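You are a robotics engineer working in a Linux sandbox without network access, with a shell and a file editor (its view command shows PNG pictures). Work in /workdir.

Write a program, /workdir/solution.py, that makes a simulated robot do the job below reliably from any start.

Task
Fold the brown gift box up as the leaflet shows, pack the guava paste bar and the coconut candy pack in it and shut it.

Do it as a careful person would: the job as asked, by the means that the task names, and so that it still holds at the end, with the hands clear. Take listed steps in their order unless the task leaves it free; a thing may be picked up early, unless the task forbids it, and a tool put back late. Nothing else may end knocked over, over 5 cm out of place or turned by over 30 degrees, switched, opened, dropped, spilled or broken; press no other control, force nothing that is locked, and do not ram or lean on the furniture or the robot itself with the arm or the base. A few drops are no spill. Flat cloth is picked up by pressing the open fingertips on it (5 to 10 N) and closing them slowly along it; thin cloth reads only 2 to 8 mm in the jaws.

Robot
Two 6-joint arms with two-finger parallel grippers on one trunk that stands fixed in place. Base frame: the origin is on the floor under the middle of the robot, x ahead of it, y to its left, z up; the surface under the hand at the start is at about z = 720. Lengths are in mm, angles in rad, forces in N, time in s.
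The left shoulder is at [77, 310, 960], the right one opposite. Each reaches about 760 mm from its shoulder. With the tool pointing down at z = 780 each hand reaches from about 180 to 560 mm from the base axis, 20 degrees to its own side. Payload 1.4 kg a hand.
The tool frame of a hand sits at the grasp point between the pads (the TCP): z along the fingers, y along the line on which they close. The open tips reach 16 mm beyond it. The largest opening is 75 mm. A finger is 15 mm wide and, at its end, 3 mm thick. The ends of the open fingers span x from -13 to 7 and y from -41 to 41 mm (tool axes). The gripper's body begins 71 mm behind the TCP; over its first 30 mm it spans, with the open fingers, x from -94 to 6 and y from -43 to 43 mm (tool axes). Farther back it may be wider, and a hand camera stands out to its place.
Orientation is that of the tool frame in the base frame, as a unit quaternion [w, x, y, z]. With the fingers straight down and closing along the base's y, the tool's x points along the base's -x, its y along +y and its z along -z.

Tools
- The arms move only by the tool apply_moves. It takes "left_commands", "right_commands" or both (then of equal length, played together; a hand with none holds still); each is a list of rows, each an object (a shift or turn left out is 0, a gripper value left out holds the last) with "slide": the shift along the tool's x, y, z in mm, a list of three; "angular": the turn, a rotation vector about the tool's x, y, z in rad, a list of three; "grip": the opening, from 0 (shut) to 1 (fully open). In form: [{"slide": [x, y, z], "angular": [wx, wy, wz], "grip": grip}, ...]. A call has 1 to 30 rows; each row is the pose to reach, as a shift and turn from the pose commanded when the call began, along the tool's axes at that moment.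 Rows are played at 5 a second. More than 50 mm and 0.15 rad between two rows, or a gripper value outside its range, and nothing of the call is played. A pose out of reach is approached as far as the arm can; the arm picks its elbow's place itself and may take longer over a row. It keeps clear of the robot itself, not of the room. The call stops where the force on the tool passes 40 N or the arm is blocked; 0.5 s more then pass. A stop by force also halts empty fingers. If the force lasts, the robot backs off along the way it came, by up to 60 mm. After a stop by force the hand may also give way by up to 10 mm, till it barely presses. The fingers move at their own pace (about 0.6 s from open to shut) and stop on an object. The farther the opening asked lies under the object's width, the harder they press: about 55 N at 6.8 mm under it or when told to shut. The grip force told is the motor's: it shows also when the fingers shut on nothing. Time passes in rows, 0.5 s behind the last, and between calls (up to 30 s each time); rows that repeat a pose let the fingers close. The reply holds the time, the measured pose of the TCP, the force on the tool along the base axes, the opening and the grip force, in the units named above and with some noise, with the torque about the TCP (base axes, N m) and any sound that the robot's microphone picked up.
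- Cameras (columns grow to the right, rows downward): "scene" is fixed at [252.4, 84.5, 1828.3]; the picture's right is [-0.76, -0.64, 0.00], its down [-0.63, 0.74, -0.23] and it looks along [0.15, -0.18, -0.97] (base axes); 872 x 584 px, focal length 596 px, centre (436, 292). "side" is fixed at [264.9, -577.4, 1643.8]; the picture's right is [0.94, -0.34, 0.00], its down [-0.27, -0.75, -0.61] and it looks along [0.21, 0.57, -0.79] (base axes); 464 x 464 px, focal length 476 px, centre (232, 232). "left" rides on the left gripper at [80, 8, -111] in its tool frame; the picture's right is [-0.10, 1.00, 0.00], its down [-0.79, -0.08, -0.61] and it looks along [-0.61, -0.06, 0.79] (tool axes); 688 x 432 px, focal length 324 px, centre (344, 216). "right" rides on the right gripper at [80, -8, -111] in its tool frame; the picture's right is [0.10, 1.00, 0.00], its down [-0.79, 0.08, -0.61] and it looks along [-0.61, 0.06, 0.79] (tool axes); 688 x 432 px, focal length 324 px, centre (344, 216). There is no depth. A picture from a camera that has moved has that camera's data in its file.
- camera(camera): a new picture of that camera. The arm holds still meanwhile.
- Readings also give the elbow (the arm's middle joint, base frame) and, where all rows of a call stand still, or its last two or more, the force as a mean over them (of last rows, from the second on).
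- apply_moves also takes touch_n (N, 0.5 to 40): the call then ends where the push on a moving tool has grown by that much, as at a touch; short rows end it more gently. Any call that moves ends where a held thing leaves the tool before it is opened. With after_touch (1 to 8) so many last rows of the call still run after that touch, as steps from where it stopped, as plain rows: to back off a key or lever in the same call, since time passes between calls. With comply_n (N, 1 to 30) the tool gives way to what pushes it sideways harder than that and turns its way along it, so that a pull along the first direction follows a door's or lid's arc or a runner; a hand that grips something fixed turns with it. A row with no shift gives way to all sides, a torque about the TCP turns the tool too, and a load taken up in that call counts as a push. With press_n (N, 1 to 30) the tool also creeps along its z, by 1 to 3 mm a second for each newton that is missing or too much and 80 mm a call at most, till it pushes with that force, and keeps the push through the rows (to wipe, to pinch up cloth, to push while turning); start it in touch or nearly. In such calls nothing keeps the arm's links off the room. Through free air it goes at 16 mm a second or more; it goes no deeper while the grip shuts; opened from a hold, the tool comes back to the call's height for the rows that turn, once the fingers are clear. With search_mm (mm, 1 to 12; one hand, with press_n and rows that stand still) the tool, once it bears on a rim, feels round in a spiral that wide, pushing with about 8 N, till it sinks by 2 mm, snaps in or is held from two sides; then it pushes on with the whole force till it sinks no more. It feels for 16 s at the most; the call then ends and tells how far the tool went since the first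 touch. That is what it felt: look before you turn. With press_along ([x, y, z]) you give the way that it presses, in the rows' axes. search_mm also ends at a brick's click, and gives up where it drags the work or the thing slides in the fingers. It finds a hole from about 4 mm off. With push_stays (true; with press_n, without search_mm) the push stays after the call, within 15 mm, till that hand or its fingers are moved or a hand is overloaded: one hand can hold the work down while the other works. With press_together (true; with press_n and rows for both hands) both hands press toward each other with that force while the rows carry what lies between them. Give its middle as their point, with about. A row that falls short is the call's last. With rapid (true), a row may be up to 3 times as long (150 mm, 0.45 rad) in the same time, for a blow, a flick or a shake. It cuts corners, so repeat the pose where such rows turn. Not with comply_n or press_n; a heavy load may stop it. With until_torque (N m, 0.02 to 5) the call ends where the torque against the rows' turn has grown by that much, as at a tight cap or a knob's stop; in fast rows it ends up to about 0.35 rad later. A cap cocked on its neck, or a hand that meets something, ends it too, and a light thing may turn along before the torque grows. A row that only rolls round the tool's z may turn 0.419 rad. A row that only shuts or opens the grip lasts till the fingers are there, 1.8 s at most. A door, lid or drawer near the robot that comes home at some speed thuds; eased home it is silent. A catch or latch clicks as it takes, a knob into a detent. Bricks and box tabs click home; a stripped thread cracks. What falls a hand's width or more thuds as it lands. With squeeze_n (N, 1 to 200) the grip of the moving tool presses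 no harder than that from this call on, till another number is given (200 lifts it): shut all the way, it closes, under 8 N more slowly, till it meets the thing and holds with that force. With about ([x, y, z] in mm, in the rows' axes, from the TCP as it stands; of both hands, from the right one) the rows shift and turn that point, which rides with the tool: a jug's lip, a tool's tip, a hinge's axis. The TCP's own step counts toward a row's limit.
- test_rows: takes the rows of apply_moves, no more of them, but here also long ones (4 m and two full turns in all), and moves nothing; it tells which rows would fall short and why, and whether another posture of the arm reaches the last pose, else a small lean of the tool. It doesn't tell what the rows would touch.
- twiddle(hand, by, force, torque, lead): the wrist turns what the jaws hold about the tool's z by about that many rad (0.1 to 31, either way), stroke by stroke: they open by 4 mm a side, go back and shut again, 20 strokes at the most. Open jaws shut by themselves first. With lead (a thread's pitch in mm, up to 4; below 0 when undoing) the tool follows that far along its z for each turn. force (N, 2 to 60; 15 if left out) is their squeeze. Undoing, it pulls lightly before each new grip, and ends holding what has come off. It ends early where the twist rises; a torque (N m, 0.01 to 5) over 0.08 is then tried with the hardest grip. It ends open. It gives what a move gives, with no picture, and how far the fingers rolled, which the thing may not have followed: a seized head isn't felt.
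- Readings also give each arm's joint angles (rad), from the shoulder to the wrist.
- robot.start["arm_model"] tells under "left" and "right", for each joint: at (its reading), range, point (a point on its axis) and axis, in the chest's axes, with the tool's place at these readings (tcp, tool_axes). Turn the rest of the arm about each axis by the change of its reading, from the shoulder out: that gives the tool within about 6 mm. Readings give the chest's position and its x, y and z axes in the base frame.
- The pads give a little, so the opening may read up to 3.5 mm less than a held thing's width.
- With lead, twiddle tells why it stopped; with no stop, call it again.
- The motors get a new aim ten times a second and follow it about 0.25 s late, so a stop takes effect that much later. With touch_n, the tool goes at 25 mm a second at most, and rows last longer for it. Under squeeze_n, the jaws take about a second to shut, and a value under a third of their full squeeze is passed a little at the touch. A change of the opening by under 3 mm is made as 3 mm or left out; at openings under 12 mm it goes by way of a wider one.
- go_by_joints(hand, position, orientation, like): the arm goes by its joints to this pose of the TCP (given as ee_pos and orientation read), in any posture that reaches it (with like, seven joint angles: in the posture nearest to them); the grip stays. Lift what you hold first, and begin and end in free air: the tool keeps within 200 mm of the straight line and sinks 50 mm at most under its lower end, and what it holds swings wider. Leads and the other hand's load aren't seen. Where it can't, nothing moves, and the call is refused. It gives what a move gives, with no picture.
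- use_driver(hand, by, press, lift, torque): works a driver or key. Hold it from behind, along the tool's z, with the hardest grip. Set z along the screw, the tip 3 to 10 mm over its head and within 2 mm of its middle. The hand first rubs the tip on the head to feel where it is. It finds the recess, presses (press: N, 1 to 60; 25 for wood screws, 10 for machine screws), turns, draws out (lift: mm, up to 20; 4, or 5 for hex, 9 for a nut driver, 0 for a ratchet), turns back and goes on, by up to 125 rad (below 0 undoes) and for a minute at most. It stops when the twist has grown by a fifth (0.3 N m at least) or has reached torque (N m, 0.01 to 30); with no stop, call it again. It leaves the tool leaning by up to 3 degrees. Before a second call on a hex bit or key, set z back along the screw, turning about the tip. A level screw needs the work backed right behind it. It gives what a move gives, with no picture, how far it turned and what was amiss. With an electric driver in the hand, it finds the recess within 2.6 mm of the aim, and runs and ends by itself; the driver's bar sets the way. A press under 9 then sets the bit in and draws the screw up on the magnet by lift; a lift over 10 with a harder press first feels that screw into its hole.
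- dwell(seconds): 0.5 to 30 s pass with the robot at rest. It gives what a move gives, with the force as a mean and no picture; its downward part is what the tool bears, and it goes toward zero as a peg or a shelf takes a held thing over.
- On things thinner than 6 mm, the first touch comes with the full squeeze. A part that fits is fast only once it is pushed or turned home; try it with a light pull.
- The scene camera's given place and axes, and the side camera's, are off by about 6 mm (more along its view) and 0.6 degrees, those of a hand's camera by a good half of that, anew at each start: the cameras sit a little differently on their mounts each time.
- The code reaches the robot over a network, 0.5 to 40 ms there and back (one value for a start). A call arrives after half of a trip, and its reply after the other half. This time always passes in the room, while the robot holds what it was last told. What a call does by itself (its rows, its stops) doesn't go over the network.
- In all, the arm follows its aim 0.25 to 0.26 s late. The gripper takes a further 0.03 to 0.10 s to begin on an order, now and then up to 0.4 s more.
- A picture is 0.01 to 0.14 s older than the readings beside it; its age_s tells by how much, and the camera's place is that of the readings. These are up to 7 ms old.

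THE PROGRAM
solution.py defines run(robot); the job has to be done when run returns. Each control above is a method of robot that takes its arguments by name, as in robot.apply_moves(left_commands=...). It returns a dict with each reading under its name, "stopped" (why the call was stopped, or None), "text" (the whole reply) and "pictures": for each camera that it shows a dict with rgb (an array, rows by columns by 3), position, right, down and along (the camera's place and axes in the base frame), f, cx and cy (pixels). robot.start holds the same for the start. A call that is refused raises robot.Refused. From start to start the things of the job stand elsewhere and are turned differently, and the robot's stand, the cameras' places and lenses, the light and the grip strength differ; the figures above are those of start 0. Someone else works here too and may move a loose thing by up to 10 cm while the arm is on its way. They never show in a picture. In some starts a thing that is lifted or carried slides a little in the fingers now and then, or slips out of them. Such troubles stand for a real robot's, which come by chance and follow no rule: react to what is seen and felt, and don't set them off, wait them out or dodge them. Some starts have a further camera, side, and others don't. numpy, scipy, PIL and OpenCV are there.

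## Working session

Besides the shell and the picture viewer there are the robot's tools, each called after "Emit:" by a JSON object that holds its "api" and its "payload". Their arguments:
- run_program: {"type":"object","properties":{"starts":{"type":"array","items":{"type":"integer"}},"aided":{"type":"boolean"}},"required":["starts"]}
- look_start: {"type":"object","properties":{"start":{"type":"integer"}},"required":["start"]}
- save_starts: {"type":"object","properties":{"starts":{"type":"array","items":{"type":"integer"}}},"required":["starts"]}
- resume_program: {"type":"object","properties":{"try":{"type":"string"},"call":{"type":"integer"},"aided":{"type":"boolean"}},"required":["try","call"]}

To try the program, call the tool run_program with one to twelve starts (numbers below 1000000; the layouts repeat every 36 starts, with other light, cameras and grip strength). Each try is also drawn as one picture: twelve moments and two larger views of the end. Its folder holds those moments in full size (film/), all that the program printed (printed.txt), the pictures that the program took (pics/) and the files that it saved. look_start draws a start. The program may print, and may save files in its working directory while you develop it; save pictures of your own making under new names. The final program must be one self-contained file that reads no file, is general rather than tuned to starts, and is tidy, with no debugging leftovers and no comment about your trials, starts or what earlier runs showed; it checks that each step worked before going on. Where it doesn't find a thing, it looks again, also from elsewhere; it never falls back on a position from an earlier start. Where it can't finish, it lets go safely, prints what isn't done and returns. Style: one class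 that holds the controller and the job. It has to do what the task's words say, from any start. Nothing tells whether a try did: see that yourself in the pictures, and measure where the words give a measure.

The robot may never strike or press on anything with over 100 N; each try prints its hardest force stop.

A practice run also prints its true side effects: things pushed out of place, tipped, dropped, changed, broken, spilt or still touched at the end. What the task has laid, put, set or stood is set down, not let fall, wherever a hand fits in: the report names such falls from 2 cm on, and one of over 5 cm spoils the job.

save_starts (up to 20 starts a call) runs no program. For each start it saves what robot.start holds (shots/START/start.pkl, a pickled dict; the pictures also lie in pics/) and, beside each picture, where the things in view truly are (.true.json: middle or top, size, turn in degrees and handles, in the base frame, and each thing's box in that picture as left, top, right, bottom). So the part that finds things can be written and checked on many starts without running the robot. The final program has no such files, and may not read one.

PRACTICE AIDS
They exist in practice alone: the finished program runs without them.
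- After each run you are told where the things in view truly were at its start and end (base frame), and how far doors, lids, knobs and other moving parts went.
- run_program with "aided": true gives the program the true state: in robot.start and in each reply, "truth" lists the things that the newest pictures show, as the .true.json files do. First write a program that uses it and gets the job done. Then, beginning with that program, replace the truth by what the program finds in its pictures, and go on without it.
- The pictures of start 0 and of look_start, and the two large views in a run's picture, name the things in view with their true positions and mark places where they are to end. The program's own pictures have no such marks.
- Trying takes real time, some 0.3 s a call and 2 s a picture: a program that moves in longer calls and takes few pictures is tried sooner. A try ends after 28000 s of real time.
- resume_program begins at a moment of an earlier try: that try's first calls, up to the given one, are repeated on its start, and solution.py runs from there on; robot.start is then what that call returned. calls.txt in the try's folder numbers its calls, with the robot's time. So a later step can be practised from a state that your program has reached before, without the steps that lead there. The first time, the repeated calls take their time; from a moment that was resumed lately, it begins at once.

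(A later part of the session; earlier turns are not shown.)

```bash
cd /workdir && cat runs/102_start165/log.txt | sed 's/ [LR][a-z]*=[-0-9]*\(([-+0-9]*)\)\?//g; s/lag\[[^]]*\]//' | grep -v "^.* ck " | cut -c1-150 | head -70
```

```text
/workdir/runs/101_start165/rec/ck412.pkl
412  640 ## pack the guava paste bar cpu 1
417  647   obs pack/release_box [428.3   3.8 -89.1] l[ 1.7 -1.2  1.3] err[-4.7 -1.2 -0.1]
419  649    pack guava left 0.75 [429.8 483.2  -0.4] err[ 0.8 -2.8 -0.4]
422  652    pack guava left 0.75 [430.4 482.1  -0.4] err[ 1.4 -3.9 -0.4]
429  662   obs pack [428.3   3.7 -89.1] l[-0.4 -1.3  0.3] err[-4.2 -1.3 -0.1] front=89 back=89 lid=-26 tuck=62(-3)
441  678   obs pack [430.1   4.4 -89.6] l[ 1.4 -1.8  1.1] err[-4.4 -1.1 -0.6]
441  678    off g [-17.7  -0.8] [-17.5  -1.2  13. ]
441  678    off g [-17.7  -0.8] [-17.5  -1.2  13. ]
441  678    off g [-17.7  -0.8] [-17.5  -1.2  13. ]
441  678 ## centre the guava paste bar cpu 2
441  678    off g [-17.7  -0.8] [-17.5  -1.2  13. ]
444  683     . centre_pack  l[-19.2  -2.1  84.4]  w61.8 g[-17.3  -1.2  13. ]t0 c[413.7  76.1   9. ]t0 box[434.4   5.7 -89.2] t0 front=89 back=89 lid=-
446  684     . centre_pack  l[-19.4  -2.5  51.9]  w61.8 g[-17.5  -1.2  13. ]t0 c[413.7  75.3   9. ]t0 box[434.5   5.5 -89.1] t0
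448  686     . centre_pack  l[-16.3   3.7  23.7]  w61.8 g[-17.5  -1.2  13. ]t0 c[413.7  75.3   9. ]t0 box[434.5   5.5 -89.1] t0 lid=-32
450  687     . centre_pack  l[-16.3   2.2  13.2]  w61.8 g[-17.5  -0.6  15. ]t2 c[413.4  76.8   9. ]t0 box[434.8   5.5 -89.4] t2 lid=-33
452  690     . centre_pack  l[-17.2   0.5   8.8]  w47.1 g[-17.5   1.2  14. ]t1 c[413.3  75.5   9. ]t0 box[436.    5.5 -89.4] t1 
454  691     . centre_pack  l[-5.   1.2 10.5]  w47.1 g[-17.5   0.4  16. ]t2 c[401.   81.2   9. ]t0 box[437.5  -5.5 -90.4] t3 
456  692     . centre_pack  l[-1.5  1.8 11. ]  w47.1 g[-17.5   0.2  16. ]t1 c[397.3  83.5   9. ]t0 box[438.5  -8.5 -90.9] t3 
458  694     . centre_pack  l[-0.5  2.5  9.8]  w57.2 g[-17.5   0.6  14. ]t1 c[397.6  82.1   9. ]t0 box[438.2  -8.5 -90.6] t1 
460  695     . centre_pack  l[-2.6 -4.4 83.1]  w57.2 g[-17.3  -0.6  13. ]t0 c[398.1  80.6   9. ]t0 box[438.4  -8.3 -90.4] t0 lid=-27 tuck=62
463  699   obs centre_pack [433.7  -9.7 -91.1] l[ 1.3 -1.3  0.7] err[-4.3 -1.2 -0.1]
463  699    off g [-18.   -0.3] [-17.5  -0.3  13. ]
463  699    off g [-18.   -0.3] [-17.5  -0.3  13. ]
463  699 ## centre the guava paste bar cpu 3
463  699    off g [-18.   -0.3] [-17.5  -0.3  13. ]
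466  705     . centre_pack  l[-20.6  -2.9  82.7]  w61.9 g[-17.3  -0.6  13. ]t0 c[398.1  80.6   9. ]t0 box[438.4  -8.3 -90.4] t0 tuck=60
468  706     . centre_pack  l[-18.8   0.6  54.9]  w61.9 g[-17.5  -0.4  13. ]t0 c[397.6  82.1   9. ]t0 box[438.2  -8.5 -90.6] t0 
470  708     . centre_pack  l[-17.2   2.2  21.6]  w61.9 g[-17.5  -0.4  13. ]t0 c[397.6  82.1   9. ]t0 box[438.2  -8.5 -90.6] t0 lid=-32
472  708     . centre_pack  l[-16.2   1.6  12.5]  w61.9 g[-17.5   0.6  15. ]t2 c[397.6  82.1   9. ]t0 box[438.2  -8.5 -90.6] t2 
474  711     . centre_pack  l[-16.7   1.7   9.9]  w47.1 g[-17.3   1.2  14. ]t1 c[397.3  83.5   9. ]t0 box[439.5  -8.2 -91. ] t1 
476  712     . centre_pack  l[-4.4  0.7 10.6]  w46.9 g[-17.5  -0.8  15. ]t2 c[383.6  92.8   9. ]t0 box[441.  -19.5 -92.6] t2 
478  713     . centre_pack  l[-1.8  0.9 11.3]  w46.9 g[-18.   -0.5  15. ]t2 c[380.5  94.8   9. ]t0 box[441.5 -22.  -93. ] t2 
480  715     . centre_pack  l[-1.1  2.1 10.6]  w57.0 g[-17.8  -0.4  14. ]t1 c[381.   93.8   9. ]t0 box[441.5 -21.8 -92.9] t1 
482  716     . centre_pack  l[-3.5 -5.9 80.9]  w57.0 g[-17.6  -1.4  13. ]t0 c[381.2  93.6   9. ]t0 box[441.5 -21.6 -92.9] t0 lid=-27 tuck=62
485  720   obs centre_pack [436.5 -22.7 -93.3] l[ 0.8 -1.4  0.3] err[-5.  -0.7 -0.3] tuck=59
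485  720    off g [-18.6  -1.2] [-17.9  -1.4  13. ]
485  720    off g [-18.6  -1.2] [-17.9  -1.4  13. ]
485  720 ## centre the guava paste bar cpu 4
485  720    off g [-18.6  -1.2] [-17.9  -1.4  13. ]
488  726     . centre_pack  l[-21.   -4.4  81.1]  w61.9 g[-17.6  -1.4  13. ]t0 c[381.2  93.6   9. ]t0 box[441.5 -21.6 -92.9] t0 tuck=59
490  727     . centre_pack  l[-20.   -2.1  55.9]  w61.9 g[-17.7  -1.4  13. ]t0 c[381.   93.8   9. ]t0 box[441.5 -21.8 -92.9] t0 
492  729     . centre_pack  l[-16.9   3.7  23.3]  w61.9 g[-17.7  -1.4  13. ]t0 c[381.   93.8   9. ]t0 box[441.5 -21.8 -92.9] t0 lid=-32
494  730     . centre_pack  l[-17.    0.9  11.9]  w61.9 g[-17.7  -1.4  14. ]t1 c[381.   93.8   9. ]t0 box[441.5 -21.8 -92.9] t1 
496  733     . centre_pack  l[-18.3   0.3  10.3]  w47.1 g[-17.8   0.   14. ]t1 c[380.6  95.    9. ]t0 box[442.  -21.8 -93.1] t1 
498  734     . centre_pack  l[-3.6  0.9 10.4]  w46.9 g[-17.5  -0.2  14. ]t1 c[366.7  98.1   9. ]t0 box[443.  -34.5 -93.9] t1 
500  735     . centre_pack  l[-2.7  1.2 10.6]  w46.9 g[-17.3   0.3  15. ]t1 c[365.5  99.1   9. ]t0 box[443.5 -35.2 -94.1] t2 
502  737     . centre_pack  l[-1.8  1.5 10.6]  w57.0 g[-16.8   0.1  14. ]t1 c[365.5  97.3   9. ]t0 box[443.8 -35.8 -93.9] t1 
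504  738     . centre_pack  l[-4.8 -5.4 80.9]  w57.0 g[-16.5  -1.8  13. ]t0 c[365.3  98.6   9. ]t0 box[443.6 -35.6 -94.1] t0 lid=-27 tuck=62
507  742   obs centre_pack [439.  -36.8 -94.3] l[ 0.8 -1.2  0.2] err[-5.  -0.8 -0.3] lid=-27 tuck=60
507  742 ## pack the coconut candy pack cpu 5
509  745    pack cocon right 0.76 [ 510.4 -407.7   -0. ] err[-5.6 -0.7 -0. ]
512  747    pack cocon right 0.66 [ 510.7 -406.2    0.7] err[-5.3  0.8  0.7]
519  758   obs pack [439.  -36.8 -94.1] r[-2.5 -0.6  1.6] err[-4.5 -1.1 -0.4] front=89 back=89 lid=-27 tuck=60(-3)
531  774   obs pack [439.1 -36.9 -94.2] r[-3.4 -1.1  1.4] err[-4.9 -0.9 -0.2] lid=-27 tuck=60
531  774    off c [-11.4  -4.7] [-10.7  -4.8  32. ]
531  774    off c [-11.4  -4.7] [-10.7  -4.8  32. ]
531  774    off c [-11.4  -4.7] [-10.7  -4.8  32. ]
531  774 ## centre the coconut candy pack cpu 6
531  774    off c [-11.4  -4.7] [-10.7  -4.8  32. ]
534  779     . centre_pack  l[-13.3  -6.1  83.3]  w64.0 g[-16.5  -1.8  13. ]t0 c[-10.3  -4.3  32. ]t0 box[443.6 -35.6 -94.1] t0 tuck=60
536  780     . centre_pack  l[-13.1  -6.6  53.7]  w64.0 g[-16.7  -1.9  13. ]t0 c[-10.5  -4.5  32. ]t0 box[443.8 -35.8 -93.9] t0 
538  781     . centre_pack  l[-13.3  -6.1  37.3]  w64.0 g[-16.7  -1.9  13. ]t0 c[-10.5  -4.5  32. ]t0 box[443.8 -35.8 -93.9] t0 
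540  782     . centre_pack  l[-12.4  -3.6  31.1]  w64.0 g[-16.7  -1.9  13. ]t0 c[-10.5  -4.5  32. ]t0 box[443.8 -35.8 -93.9] t0 
542  785     . centre_pack  l[-11.2  -3.5  30.6]  w49.8 g[-16.7  -1.9  13. ]t0 c[-10.7  -1.5  32. ]t0 box[443.8 -35.8 -93.9] t0 lid=-28
544  786     . centre_pack  l[-4.2  1.7 31.2]  w49.8 g[-16.7  -0.9  13. ]t0 c[-5.1  4.9 32. ]t1 box[443.8 -35.8 -93.9] t0 lid=-29
546  787     . centre_pack  l[-2.1  1.2 30.4]  w49.8 g[-16.7  -0.9  13. ]t0 c[-3.   4.1 32. ]t0 box[443.8 -35.8 -93.9] t0 
548  790     . centre_pack  l[-1.   0.8 30.5]  w58.7 g[-16.7  -0.9  13. ]t0 c[-3.   4.1 32. ]t0 box[443.8 -35.8 -93.9] t0 
550  791     . centre_pack  l[-2.3 -3.2 79.7]  w58.7 g[-16.7  -0.9  13. ]t0 c[-3.   3.1 32. ]t0 box[443.8 -35.8 -93.9] t0 lid=-27
553  795   obs centre_pack [445.6 -37.1 -91.2] l[ 1.3 -0.6 -0.6] err[-4.4 -0.6 -0.2] lid=-26 tuck=49(+4)
```

```bash
cd /workdir && cat src/g_packs.py && cat x2.py && cat solution.py
```

```text
    # ---- The packs.

    def room(self, points):
        """How far points on the table lie from the ways that the blank and the hands have still to go."""
        room = np.full(len(points), np.inf)
        flat, work = self.flat_place(), self.work_place()
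        lanes = [] if len(self.latched) == 2 else [(work[0] + SIDE_LANE[0], 0, *SIDE_LANE[1:])]
        places = [place_of(self.box['pose'])]
        if self.angle('back') < 50:
            places.append(places[0] + self.offset_from(flat))
            ahead, depth, length = PLOUGH_LANE
            lanes.append((flat[0] + ahead, -SIGN[self.lead] * length / 2, depth, length / 2))
        places.append(places[-1] + np.r_[work[:2] - places[-1][:2], wrap(work[2] - places[-1][2])])
        for k, (a, b) in enumerate(zip(places, places[1:]), 2):
            angles = {**self.box['angles'], **({'back': 90} if k == len(places) else {})}
            for place in np.linspace(a, b, 2 + int(abs(a[2] - b[2]) / 8)):
                blank = dict(shape=BOX, pose=on_table(*place), angles=angles)
                room = np.minimum(room, self.distance(blank, np.c_[points, np.full(len(points), TABLE + 2)]) - 12)
        for x, y, depth, length in lanes:
            room = np.minimum(room, (np.abs(points - (x, y)) - (depth, length)).max(1))
        return room

    @staticmethod
    def footprint(name, pose):
        return at(pose, SHAPES[name]['points'][::4])[:, :2]

    def over_box(self, name):
        """How far the pack's nearest and farthest points lie outside the finished box's floor."""
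        if len(self.latched) < 2 or name not in self.things:
            return np.inf, np.inf
        points = at(inv(self.box['pose']) @ self.things[name]['pose'], SHAPES[name]['points'])[:, :2]
        outside = (np.abs(points) - MOUTH).max(1)
        return outside.min(), outside.max()

    @staticmethod
    def lookout(pose):
        """The pose, over a grip on a pack, from which the hand's camera sees all of the pack."""
        return raised(pose @ frame(np.eye(3), (22, 0, -50)), 32)

    def choose_grip(self, name, plain=False):
        """A hand, its pose on the pack, and that pose as seen from the pack; plain: fit for packing."""
        x, y, yaw = place_of(self.things[name]['pose'])
        level = 30 * (self.over_box(name)[0] < 0)
        for hand in HANDS[::1 if y > 0 else -1][:1 if plain else 2]:
            for tilt, shift, skew in PACK_GRIPS[:1] if plain else PACK_GRIPS:
                grip, options = frame(lean(0, tilt), (-shift, 0, 5), TIP), []
                for azimuth in (yaw + skew, yaw + skew + 180):
                    pose = raised(on_table(x, y, azimuth), level) @ grip
                    margin = self.reachable(hand, [pose, raised(pose, 45), self.lookout(pose)])
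                    options.append((min(margin, 60) + cos_sin(azimuth - 45 * SIGN[hand])[0], pose))
                margin, pose = max(options, key=lambda option: option[0])
                if margin > 9:
                    return hand, pose, grip
        return None

    def drag(self, name):
        """Slides a pack that the fingers cannot get round toward its side of the table, under a fingertip."""
        start = self.things[name]['pose'][:3, 3] + (0, 0, PACKS[name][2])
        hand = 'left' if start[1] > 0 else 'right'
        s, (dx, dy, _) = SIGN[hand], start - self.arm[hand]['points'][0]
        ways = [np.linspace(start, start + (*130 * cos_sin(heading), 0), 7) for heading in range(0, 360, 15)]
        way = min(ways, key=lambda way: norm(way[-1, :2] - (400, -s * 380))
                  + 3 * max(60 - self.distance(self.box, way[1:]).min(), 0))
        rotations = [lean(np.degrees(np.arctan2(dy, dx)), tilt, 90 * s) for tilt in (10, 25, 40, 55, 65)]
        rotation = next((rotation for rotation in rotations if self.reachable(
            hand, [frame(rotation, point, TIP) for point in (start + (0, 0, 40), start, way[-1])], 0) > 10), None)
        if rotation is None:
            raise Setback(f'the {name} is out of reach')

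        def key(point, height=0, weight=0, rows=1):
            return self.bearing(hand, frame(rotation, point + (0, 0, height), TIP), weight), 0, rows

        if hand == self.holder():
            self.release_box()
        self.travel(hand, key(start, 40)[0], 0)
        self.track(hand, key(start, 14), key(start, 8), gain=0.7)
        self.move(hand, key(start, rows=2), key(start, 0, 3, 3), *[key(point, 0, 3) for point in way], step=10)
        self.move(hand, key(way[-1], rows=2), key(way[-1], 60))
        self.things[name]['pose'] = on_table(*way[-1, :2], place_of(self.things[name]['pose'])[2])
        self.withdraw(hand, wide=True)
        self.observe()
        self.track_packs()

    def hover(self, name, plain):
        """Brings a hand close over a pack, following it till the hand's camera shows it where it is thought to be."""
        choice = self.choose_grip(name, plain)
        hand, doubted = choice and choice[0], False
        if hand and hand == self.holder():
            self.release_box()
        for _ in range(5):
            if not choice or choice[0] != hand:
                break
            self.travel(hand, self.lookout(choice[1]), OPEN)
            pack, score = self.spot_pack(name, self.view(hand), self.things[name]['pose'][:2, 3])
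            if score < 0.4:
                del self.things[name]
                raise Setback(f'the {name} is gone')
            self.things[name] = pack
            before, choice = choice, self.choose_grip(name, plain)
            if choice and choice[0] == hand and rows_between(before[1], choice[1], 22, 0.26) == 1:
                self.track(hand, (raised(choice[1], 45), OPEN), (raised(choice[1], 26), OPEN), step=15)
                close, score = self.spot_pack(name, self.view(hand), pack['pose'][:2, 3])
                if doubted or score > 0.35 and norm(close['pose'][:2, 3] - pack['pose'][:2, 3]) < 15:
                    return choice
                doubted = True
        raise Setback(f'the {name} does not lie within reach')

    def pick(self, name, plain=False):
        """Takes a pack up gently; returns the hand and its pose as seen from the pack."""
        hand, pose, grip = self.hover(name, plain)
        self.track(hand, (raised(pose, 8), OPEN), (pose, OPEN, 2), gain=0.7)
        self.move(hand, (self.aim[hand], 0, 7), squeeze_n=12)
        self.things[name].update(held=hand, home=pose)
        self.carry_pack(name, raised(pose, 16))
        return hand, grip

    def in_fingers(self, name):
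        hand = self.things.get(name, {}).get('held')
        return hand and abs(self.opening(hand) - PACKS[name][1] + 1) < 6

    def check_hold(self, name):
        if not self.in_fingers(name):
            raise Setback(f'the {name} is not in the fingers')

    def carry_pack(self, name, pose, *further):
        """Carries the pack in a straight line, turning it the way round that the wrist allows."""
        hand = self.things[name]['held']
        halfway = self.chain(hand, (self.aim_q[hand] + self.posture(hand, pose)[0]) / 2)[0]
        halfway[:3, 3] = (self.aim[hand][:3, 3] + pose[:3, 3]) / 2
        self.move(hand, *[(key, 0) for key in (halfway, pose, *further)])
        self.check_hold(name)

    def lower_pack(self, name, *poses):
        for pose in poses:
            self.track(self.things[name]['held'], (pose, 0), gain=0.7)
            self.check_hold(name)

    def put(self, name, pose, rise):
        """Lowers the hand with the pack to a pose, lets go and draws the hand up."""
        hand = self.things[name]['held']
        self.lower_pack(name, *[raised(pose, height) for height in (10, 2, 0)])
        width = self.opening(hand) + 9
        self.move(hand, (self.aim[hand], width, 4))
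        self.things[name] = dict(shape=SHAPES[name], pose=on_table(*place_of(pose)), angles={})
        self.move(hand, (raised(self.aim[hand], rise), width), squeeze_n=200)

    def put_back(self, name):
        """Sets a pack down where it was taken up."""
        home, here = self.things[name]['home'], self.pose[self.things[name]['held']]
        top = TABLE + (100 if norm(here[:2, 3] - self.box['pose'][:2, 3]) < 170 else 36)
        self.carry_pack(name, raised(here, max(top - here[2, 3], 0)))
        self.carry_pack(name, raised(home, top - home[2, 3]))
        self.put(name, home, 60)

    def parking_spots(self, name, hand):
        """Poses beside the work for a pack, the best first."""
        base, foot = self.arm[hand]['points'][0][:2], self.table['leaflet'][0]
        spots = [on_table(x, -SIGN[hand] * y, azimuth) for x in range(290, 580, 20) for y in range(320, 530, 15)
                 for azimuth in (0, -45, 45, 90 * SIGN[hand]) if 300 < norm((x, -SIGN[hand] * y) - base) < 500]
        prints = np.array([self.footprint(name, spot) for spot in spots])
        points = prints.reshape(-1, 2)
        margins = [self.room(points), points[:, 0] - self.table['front'], foot - points[:, 0],
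                   self.table['sides'][1] - points[:, 1], points[:, 1] - self.table['sides'][0]]
        for other in PACKS:
            if other != name and other in self.things:
                margins.append(norm(points - self.things[other]['pose'][:2, 3]) - 90)
        margins = np.min(margins, 0).reshape(len(spots), -1).min(1)
        here = self.things[name]['pose'][:2, 3]
        merits = np.minimum(margins, 30) - [norm(spot[:2, 3] - here) / 40 + 4 * abs(spot[1, 0]) for spot in spots]
        return [spots[k] for k in np.argsort(-merits)]

    def park(self, name):
        """Moves a pack out of the way, to where a hand takes it up easily."""
        if name not in self.things:
            return self.find_pack(name)
        if not self.choose_grip(name):
            return self.drag(name)
        hand, grip = self.pick(name)
        goal = next((spot for spot in self.parking_spots(name, hand) if self.reachable(
            hand, [spot @ grip, spot @ PLAIN_GRIP, self.lookout(spot @ PLAIN_GRIP)]) > 20),
            self.things[name]['pose'])
        self.carry_pack(name, raised(goal @ grip, 16))
        self.put(name, goal @ grip, 60)
        self.things[name]['pose'], self.parked[name] = goal, goal[:2, 3]
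        self.withdraw(hand, wide=True)
        self.observe()

    def misplaced(self, name):
        pack = self.things.get(name)
        if not pack or not self.choose_grip(name, True):
            return True
        moved = name not in self.parked or norm(pack['pose'][:2, 3] - self.parked[name]) > 25
        return moved and self.room(self.footprint(name, pack['pose'])).min() < 0

    def track_packs(self):
        """Updates the loose packs from the scene camera's picture, and notes those that lie in the box."""
        for name in PACKS:
            if name not in self.packed:
                pack, score = self.spot_pack(name, self.scene)
                if score > 0.62:
                    self.things[name] = pack
                self.until(f'find the {name}', lambda: name in self.things, self.find_pack, name, tidy=False)
                if self.over_box(name)[1] < 9:
                    self.packed.append(name)
                    del self.things[name]

    def make_room(self):
        """Parks the loose packs that are in the way or hard to take."""
        self.track_packs()
        for name in PACKS:
            self.until(f'move the {name} aside', lambda: name in self.packed or not self.misplaced(name),
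                       self.park, name, tidy=False, tries=6)

    def level_of(self, name):
        """The height on which a pack lies in the box."""
        return 3 + sum(PACKS[other][2] for other in itertools.takewhile(lambda other: other != name, self.packed))

    def over_floor(self, hand, along, across, height):
        """The hand's pose with a pack at this place in the box's frame."""
        return self.box['pose'] @ frame(rz(90 + 90 * SIGN[hand]), (along, across, height)) @ PLAIN_GRIP

    def pack(self, name):
        """Lays a pack into the box, along it and on top of what is there."""
        level, high = self.level_of(name), RIM + 34
        self.release_box()
        hand, _ = self.pick(name, plain=True)
        s = SIGN[hand]
        self.carry_pack(name, self.over_floor(hand, 220 * s, 1, 16), self.over_floor(hand, 185 * s, 1, high))
        self.observe(hand)
        self.carry_pack(name, self.over_floor(hand, 0, 1, high))
        self.lower_pack(name, *[self.over_floor(hand, 2 * s, 1, height) for height in (high - 8, RIM + 12, 50)])
        self.put(name, self.over_floor(hand, 2 * s, 1, level), 85 - level)
        self.withdraw(hand)
        self.observe(hand)
        self.track_packs()

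    def off_centre(self, name):
        """How far along and across the box the scene camera sees the topmost pack lie from the middle."""
        view, best = {**self.scene, 'into': self.box['pose']}, (20, np.zeros(2))
        for spot in itertools.product((0, -15, 15), (0, -14, 14), [self.level_of(name)]):
            pack = dict(shape=SHAPES[name], pose=self.box['pose'] @ frame(np.eye(3), spot), angles={})
            pack, [(*_, support)] = self.fit([view], name, pack, {}, (5, 4, 3, 3), (10, 6))
            if support > best[0]:
                best = support, at(inv(self.box['pose']), pack['pose'][:3, 3])[:2]
        return best[1]

    def centred(self, name):
        """Whether the lid's wings and its tuck flap find room beside the topmost pack."""
        along, across = self.off_centre(name)
        return abs(along) + PACKS[name][0] / 2 < 66 and -9 < across < 17

    def centre_pack(self, name):
        """Shifts the topmost pack to the box's middle."""
        along, across = self.off_centre(name)
        hand, level, width = 'left' if along < 0 else 'right', self.level_of(name), PACKS[name][1] + 14
        across = np.clip(across, -8, 8)
        self.release_box()
        self.travel(hand, self.over_floor(hand, along, across, 95), width)
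        self.track(hand, *[(self.over_floor(hand, along, across, height), width)
                           for height in (80, 50, level + 10, level + 2)], gain=0.7)
        self.move(hand, (self.aim[hand], 0, 7), squeeze_n=12)
        self.track(hand, *[(self.over_floor(hand, 0, 1, level + height), 0, 2) for height in (4, 2)], gain=0.7)
        self.move(hand, (self.aim[hand], width - 5, 4))
        self.move(hand, (raised(self.aim[hand], 85 - level), width - 5), squeeze_n=200)
        self.withdraw(hand)
        self.observe(hand)
from dev import *
class X(Dev):
    def over_floor(s,hand,along,across,height):
        if traceback.extract_stack()[-2].name in('pack','<listcomp>') and 'centre_pack' not in s.where() and abs(along)<5:
            d=s.o['off'][len(s.packed)]; along+=d[0]; across+=d[1]
        return super().over_floor(hand,along,across,height)
    def off_centre(s,name):
        o=super().off_centre(name); s.say('   off',name[0],o,at(inv(true_box(s.robot.T)[0]),s.robot.T[name]['centre'])); return o
import sys; sys.path.insert(0,'/workdir')
import dev,x2
def run(robot): dev.main(robot,x2.X,resume=101,off=[(-19,0),(-14,-6)],verbose=('centre_pack',),tp=True,shots=('scene',))
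```

```bash
cd /workdir && cat src/a_head.py && cat src/h_job.py
```

```text
"""Folds the roll-end gift box, packs the two sweets in it and shuts it.

Box frame: origin under the middle of the floor, x along the box toward its right side wall,
y toward the lid, z up. Lengths are in mm, forces in N, and angles in degrees unless they
are joint angles.
"""
import itertools
import re

import cv2
import numpy as np
from scipy.optimize import least_squares, minimize

TABLE = 720.0
# The logarithms of the table's red over blue, and of its green over both, in neutral light.
TABLE_TINT = (-0.24, 0.015)
HANDS = ('left', 'right')
SIGN = {'left': -1, 'right': 1}
OTHER = {'left': 'right', 'right': 'left'}
TIP = np.array([0.0, 0.0, 15.0])
OPEN = 75.0
# The trunk's radius, and the front face and top of the plate that carries the arms.
TRUNK, PLATE_FRONT, PLATE_TOP = 175.0, 160.0, 895.0

# The joints that move, their limits (rad), stiffness (N mm/rad), links' weights (N) and give (rad/N mm).
JOINTS = [0, 1, 3, 4, 5, 6]
LOWER = np.array([-2.5, -1.45, 0.42, -1.5, 0.1, -2.0])
UPPER = np.array([2.9, 2.0, 2.95, 1.5, 3.04, 2.0])
STIFFNESS = np.array([80, 80, 80, 10, 10, 10]) * 1000.0
LINK_WEIGHT = np.array([0, 1.47, 0.98, 0.47, 0.4, 0.7]) * 9.81
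SAG = np.radians([0, 0.05, 0.19, 0.6, 0.5, 0]) / 1000
POSTURES = ([0, 0.8, 1.2, 0.9, 1.57, 0], [0, 0.6, 2.0, -0.3, 1.57, 0])

# Balls (x, y, z, radius) that enclose the gripper's body and camera, and one finger.
HAND_BALLS = np.array(
    [(x, y, -70, 14) for x in (-82, -56, -31, -6) for y in (-30, 0, 30)]
    + [(-44, 0, z, 33) for z in (-105, -135, -166)]
    + [(-90, 0, -166, 40), (10, 0, -120, 12), (35, 0, -120, 12), (58, 0, -120, 12),
       (83, 0, -119, 24)], float)
FINGER_BALLS = np.array(
    [(0, 1, 11, 4), (-2, 2, 3, 6), (-12, 2, -4, 7), (-2, 3, -8, 7), (-24, 3, -16, 8),
     (-6, 4, -22, 9), (-38, 4, -28, 9), (-20, 5, -32, 10), (-6, 8, -44, 11), (-32, 8, -46, 12),
     (-58, 8, -46, 12)], float)
FINGER_OUTLINE = np.array([(5.85, 6.3, -7), (5.85, 2.6, 15), (5.85, 0, 15), (-5.3, 0, 15), (-16.3, 0, 3)])

# How far the six joints, the arm's base and the hand's camera may be off; a point ahead of a camera.
ERROR_SPREAD = np.r_[np.radians([2.5] * 6), 5, 5, 5, np.radians([1] * 3), 0.4, 0.4, 0.4, np.radians([0.4] * 3)]
FOCUS = np.array([0.0, 0.0, 130.0])
# The right hand's azimuth, tilt, roll and height for the calibration's pictures.
ROUGH_LEANS = [(0, 0, 0, 130), (0, 22, 0, 90), (90, 35, 90, 110), (70, 10, 30, 100), (180, 10, -180, 70)]
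FINE_LEANS = [(90, 55, 90, 45), (60, 50, 90, 70), (90, 25, 90, 50), (-90, 30, -90, 50), (0, 0, 0, 40),
              (90, 5, 0, 60), (90, 25, 0, 50), (90, 20, 40, 140)]

# The finished box: its walls' height, and half the length and width of its mouth.
RIM, MOUTH = 66.0, (80.0, 50.0)
# The packs' length, width and height, in the order of packing.
PACKS = {'guava paste bar': (110.0, 48.0, 20.0), 'coconut candy pack': (118.0, 50.0, 18.0)}
# A grip on a pack: the tilt along it, the distance behind its middle, and the skew.
PACK_GRIPS = [(12, 0, 0), (25, 0, 0), (25, 20, 0), (12, 0, 12), (12, 0, -12), (38, 0, 0), (38, 20, 0)]
# The strips of table that the hands sweep: how far ahead of the box, half their depth, and their length.
SIDE_LANE = (0, 62, 355)
PLOUGH_LANE = (55, 68, 420)
# The creases' angles in a finished side wall, and the ranges over which creases are looked for.
SIDE_CREASES = {'outer': 90, 'strip': 88, 'inner': 92, 'front ear': 90, 'back ear': 90}
CREASE_RANGES = dict(front=(0, 96), back=(0, 100), lid=(-48, 96), tuck=(0, 104), outer=(0, 96), strip=(0, 96),
                     inner=(0, 112), ear=(-52, 112), wing=(-8, 124))
# Where a fingertip may press on the flat blank to slide it.
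STROKE_SPOTS = [(0, 242), (0, 165), (0, 82), (0, 0), (0, -85)] + [
    (s * x, y) for s in (1, -1) for x, y in ((108, -82), (108, 82), (120, 0), (102, 166), (188, 0))]


class Setback(Exception):
    """A step did not go as planned and may be tried again."""


def box_panels():
    """name -> (parent, a point of its crease, direction away from it, outline), all laid flat."""
    panels = {
        'floor': (None, (0, 0), (0, 1), [(-88, -51.5), (88, -51.5), (88, 51.5), (-88, 51.5)]),
        'front': ('floor', (0, -51.5), (0, -1), [(-85, -51.5), (-85, -114), (85, -114), (85, -51.5)]),
        'back': ('floor', (0, 51.5), (0, 1), [(85, 51.5), (85, 114.5), (-85, 114.5), (-85, 51.5)]),
        'lid': ('back', (0, 114.5), (0, 1),
                [(76.5, 114.5), (76.5, 213.5), (-76.5, 213.5), (-76.5, 114.5)]),
        'tuck': ('lid', (0, 213.5), (0, 1),
                 [(72.5, 213.5), (72.5, 252), (69, 263), (62, 269.5), (54, 271.5), (-54, 271.5),
                  (-62, 269.5), (-69, 263), (-72.5, 252), (-72.5, 213.5)])}
    sides = {
        'outer': ('floor', 88, [(88, -52.7), (151, -52.7), (151, 52.7), (88, 52.7)]),
        'strip': ('outer', 151, [(151, -48.5), (158, -48.5), (158, 48.5), (151, 48.5)]),
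        'inner': ('strip', 158, [(158, -48.3), (217.5, -45.3), (217.5, 45.3), (158, 48.3)]),
        'front ear': ('front', 85, [(85, -111.7), (106, -110.7), (131.5, -96), (131.5, -58),
                                    (128, -54.5), (85, -54.5)]),
        'back ear': ('back', 85, [(85, 54.5), (128, 54.5), (131.5, 58), (131.5, 96), (106, 110.7),
                                  (85, 111.7)]),
        'wing': ('lid', 76.5, [(76.5, 116.7), (90, 120.5), (104, 129.7), (117.7, 143.3),
                               (130, 159.5), (130, 188), (76.5, 206.7)])}
    for name, (parent, crease, outline) in sides.items():
        for side, s in SIGN.items():
            panels[f'{side} {name}'] = (f'{side} {parent}' if parent in sides else parent,
                                        (s * crease, 0), (s, 0), [(s * x, y) for x, y in outline][::s])
    return panels


def make_shape(panels, thickness):
    """Adds to the panels what the fitting needs: points along their edges and their half-planes."""
    names = list(panels)
    owner, points, normals = [], [], []
    planes = np.zeros((len(names), 10, 3))
    moves = np.eye(len(names), dtype=bool)
    for k, (parent, _, _, outline) in enumerate(panels.values()):
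        if parent:
            moves[k] |= moves[names.index(parent)]
        corners = np.array(outline, float)
        for j, (a, b) in enumerate(zip(corners, np.roll(corners, -1, 0))):
            normal = unit([b[1] - a[1], a[0] - b[0]])
            planes[k, j] = *normal, -normal @ a
            count = max(1, int(norm(b - a) / 5))
            for i in range(count):
                owner.append(k)
                points.append((*(a + (i + 0.5) / count * (b - a)), 0))
                normals.append((*normal, 0))
    return dict(panels=panels, names=names, half=thickness / 2, planes=planes, moves=moves,
                owner=np.array(owner), points=np.array(points), normals=np.array(normals))


def pack_shape(length, width, height):
    outline = np.array([(-1, -1), (1, -1), (1, 1), (-1, 1)]) * (length / 2, width / 2)
    return make_shape({'floor': (None, (0, 0), (0, 1), outline)}, height)


def norm(v):
    return np.linalg.norm(v, axis=-1)


def unit(v):
    v = np.asarray(v, float)
    return v / (norm(v)[..., None] + 1e-12)


def cross(a, b):
    a, b = np.asarray(a, float), np.asarray(b, float)
    return a[..., [1, 2, 0]] * b[..., [2, 0, 1]] - a[..., [2, 0, 1]] * b[..., [1, 2, 0]]


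def wrap(angle):
    return (angle + 180) % 360 - 180


def ramp(value, low, high):
    return np.clip((value - low) / (high - low), 0, 1)


def cos_sin(angle):
    return np.array([np.cos(np.radians(angle)), np.sin(np.radians(angle))])


def turn(vector):
    return cv2.Rodrigues(np.asarray(vector, float))[0]


def turn_of(rotation):
    return cv2.Rodrigues(np.ascontiguousarray(rotation))[0].ravel()


def rx(angle):
    return turn((np.radians(angle), 0, 0))


def ry(angle):
    return turn((0, np.radians(angle), 0))


def rz(angle):
    return turn((0, 0, np.radians(angle)))


def frame(rotation, point, anchor=(0, 0, 0)):
    """The pose with this rotation that has its own point `anchor` at `point`."""
    pose = np.eye(4)
    pose[:3, :3] = rotation
    pose[:3, 3] = np.asarray(point, float) - rotation @ np.asarray(anchor, float)
    return pose


def twist(step, about):
    """A shift step[:3] with a turn step[3:] (rad) about a point."""
    return frame(turn(step[3:]), about + step[:3], about)


def on_table(x, y, yaw):
    return frame(rz(yaw), (x, y, TABLE))


def place_of(pose):
    return np.array([pose[0, 3], pose[1, 3], np.degrees(np.arctan2(pose[1, 0], pose[0, 0]))])


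def at(pose, points):
    return np.asarray(points, float) @ pose[:3, :3].T + pose[:3, 3]


def inv(pose):
    return frame(pose[:3, :3].T, (0, 0, 0), pose[:3, 3])


def axes(z, y):
    z = unit(z)
    y = unit(y - z * (z @ y))
    return np.c_[cross(y, z), y, z]


def lean(azimuth, tilt, roll=0):
    """Fingers tilted from straight down toward an azimuth; unrolled, the camera is underneath."""
    return rz(azimuth) @ ry(180 - tilt) @ rz(roll)


def finger(side, width):
    """The tip of the finger on the given side of the tool's y."""
    return TIP + (0, side * width / 2, 0)


def backed(pose, distance):
    return pose @ frame(np.eye(3), (0, 0, -distance))


def raised(pose, height):
    return frame(np.eye(3), (0, 0, height)) @ pose


def blend(a, b, t):
    rotation = turn(t * turn_of(b[:3, :3] @ a[:3, :3].T)) @ a[:3, :3]
    return frame(rotation, a[:3, 3] + t * (b[:3, 3] - a[:3, 3]))


def rows_between(a, b, step, angle=0.1):
    spin = norm(turn_of(b[:3, :3] @ a[:3, :3].T))
    return int(np.ceil(max(norm(b[:3, 3] - a[:3, 3]) / step, spin / angle, 1e-6)))


def ball_gap(a, b):
    return (norm(a[:, None, :3] - b[:, :3]) - a[:, 3:] - b[:, 3]).min()


def project(view, points):
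    local = at(inv(view['pose']), points)
    return view['centre'] + view['f'] * local[..., :2] / np.maximum(local[..., 2:], 5)


def opened(mask, size):
    return cv2.morphologyEx(mask.astype(np.uint8), cv2.MORPH_OPEN, np.ones((size, size), np.uint8)) > 0


def sample(image, pixels):
    pixels = np.asarray(pixels, np.float32)
    return cv2.remap(image, pixels[..., 0], pixels[..., 1], cv2.INTER_LINEAR)


BOX = make_shape(box_panels(), 3.0)
SHAPES = {name: pack_shape(*size) for name, size in PACKS.items()}
PLAIN_GRIP = frame(lean(0, PACK_GRIPS[0][0]), (0, 0, 5), TIP)

# The map of the table: cell size, and x and y of each cell.
CELL = 4.0
MAP = np.stack(np.meshgrid(np.arange(40, 1000, CELL), np.arange(-760, 760, CELL), indexing='ij'), -1)


class GiftBoxJob:
    """The controller of both arms, the vision and the job."""


    # ---- The job.

    def back_off(self):
        """After a setback: sets down or lets go of all but the box's wall, and takes the free hands away."""
        for name in PACKS:
            if self.in_fingers(name):
                self.put_back(name)
            elif self.things.get(name, {}).get('held'):
                del self.things[name]
        if self.grasp and not 0.8 < self.opening(self.holder()) < 5:
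            self.grasp = None
        hands = [hand for hand in HANDS if hand != self.holder()]
        for hand in hands:
            if self.clearance(hand, self.q[hand], self.opening(hand)) < 25:
                width = min(self.opening(hand) + 12, OPEN) if self.opening(hand) > 0.8 else 0
                pose = self.pose[hand]
                ways = backed(pose, 70), raised(backed(pose, 35), 50), raised(pose, 70)
                away = next((way for way in ways if self.ik(hand, way)[1] > 0.03), ways[-1])
                self.move(hand, (pose, width, 4), (away, width), squeeze_n=200)
        self.withdraw(*hands)
        self.observe(*hands if self.sightings else (), unsure=list(self.box['angles']) if self.lead else ())

    def recover(self):
        for _ in range(3):
            try:
                return self.back_off()
            except Setback as setback:
                print(f'The hands are not clear yet: {setback}.')

    def until(self, aim, done, step, *arguments, tries=3, tidy=True, vital=True):
        """Repeats a step till its aim is seen to be reached; tidy: the packs are moved aside first."""
        for _ in range(tries):
            if done():
                return
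            try:
                if tidy:
                    self.make_room()
                if not done():
                    step(*arguments)
            except Setback as setback:
                print(f'Trying again to {aim}: {setback}.')
                self.recover()
        if vital and not done():
            raise RuntimeError(f'could not {aim}')

    def fold(self, name, least, step, *arguments, tries=4):
        self.begun.add(name)
        self.until(f'fold the {name} panel', lambda: self.angle(name) > least, step, *arguments, tries=tries)

    def place_blank(self, distance=20, angle=8):
        self.until('turn the blank', lambda: self.lies_at(self.flat_place(), distance, angle), self.stroke, tries=9)

    def on_flat(self, step, *arguments):
        self.place_blank()
        step(*arguments)

    def work(self):
        self.until('find the blank', lambda: self.sightings, self.explore, tidy=False)
        self.lead = self.lead or ('right' if self.box['pose'][0, 0] < 0 else 'left')
        lead, second = self.lead, OTHER[self.lead]
        self.place_blank(14, 6)
        self.until('calibrate the arms', lambda: len(self.sightings) > 1, self.calibrate, FINE_LEANS)
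        self.fold('front', 16, self.on_flat, self.pinch_up, 'front', tries=7)
        self.fold('tuck', 11, self.on_flat, self.pinch_up, 'tuck', tries=7)
        self.fold('back', 68, self.on_flat, self.raise_back)
        for hand in (lead, second):
            for ear in (f'{hand} back ear', f'{hand} front ear'):
                self.fold(ear, 74, self.fold_ear, hand, ear)
            self.until(f'lock the {hand} side wall', lambda: hand in self.latched, self.build_side, hand)
        self.fold('tuck', 45, self.fold_tuck, second)
        for name in PACKS:
            self.until(f'pack the {name}', lambda: name in self.packed, self.pack, name, tries=4)
            self.until(f'centre the {name}', lambda: self.centred(name), self.centre_pack, name, vital=False)
        for hand in ('right', 'left'):
            self.fold(f'{hand} wing', 84, self.fold_wing, hand)
        self.until('shut the lid', lambda: self.angle('lid') > 90, self.shut_lid, 'right', tries=4)

    def run(self):
        try:
            self.work()
            print('The box is folded, packed and shut.')
        except (RuntimeError, Setback) as trouble:
            print(f'Not done: {trouble}.')
            self.let_go()

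    def let_go(self):
        try:
            self.release_box()
        except Setback:
            self.grasp = None
        self.recover()


def run(robot):
    GiftBoxJob(robot).run()
```

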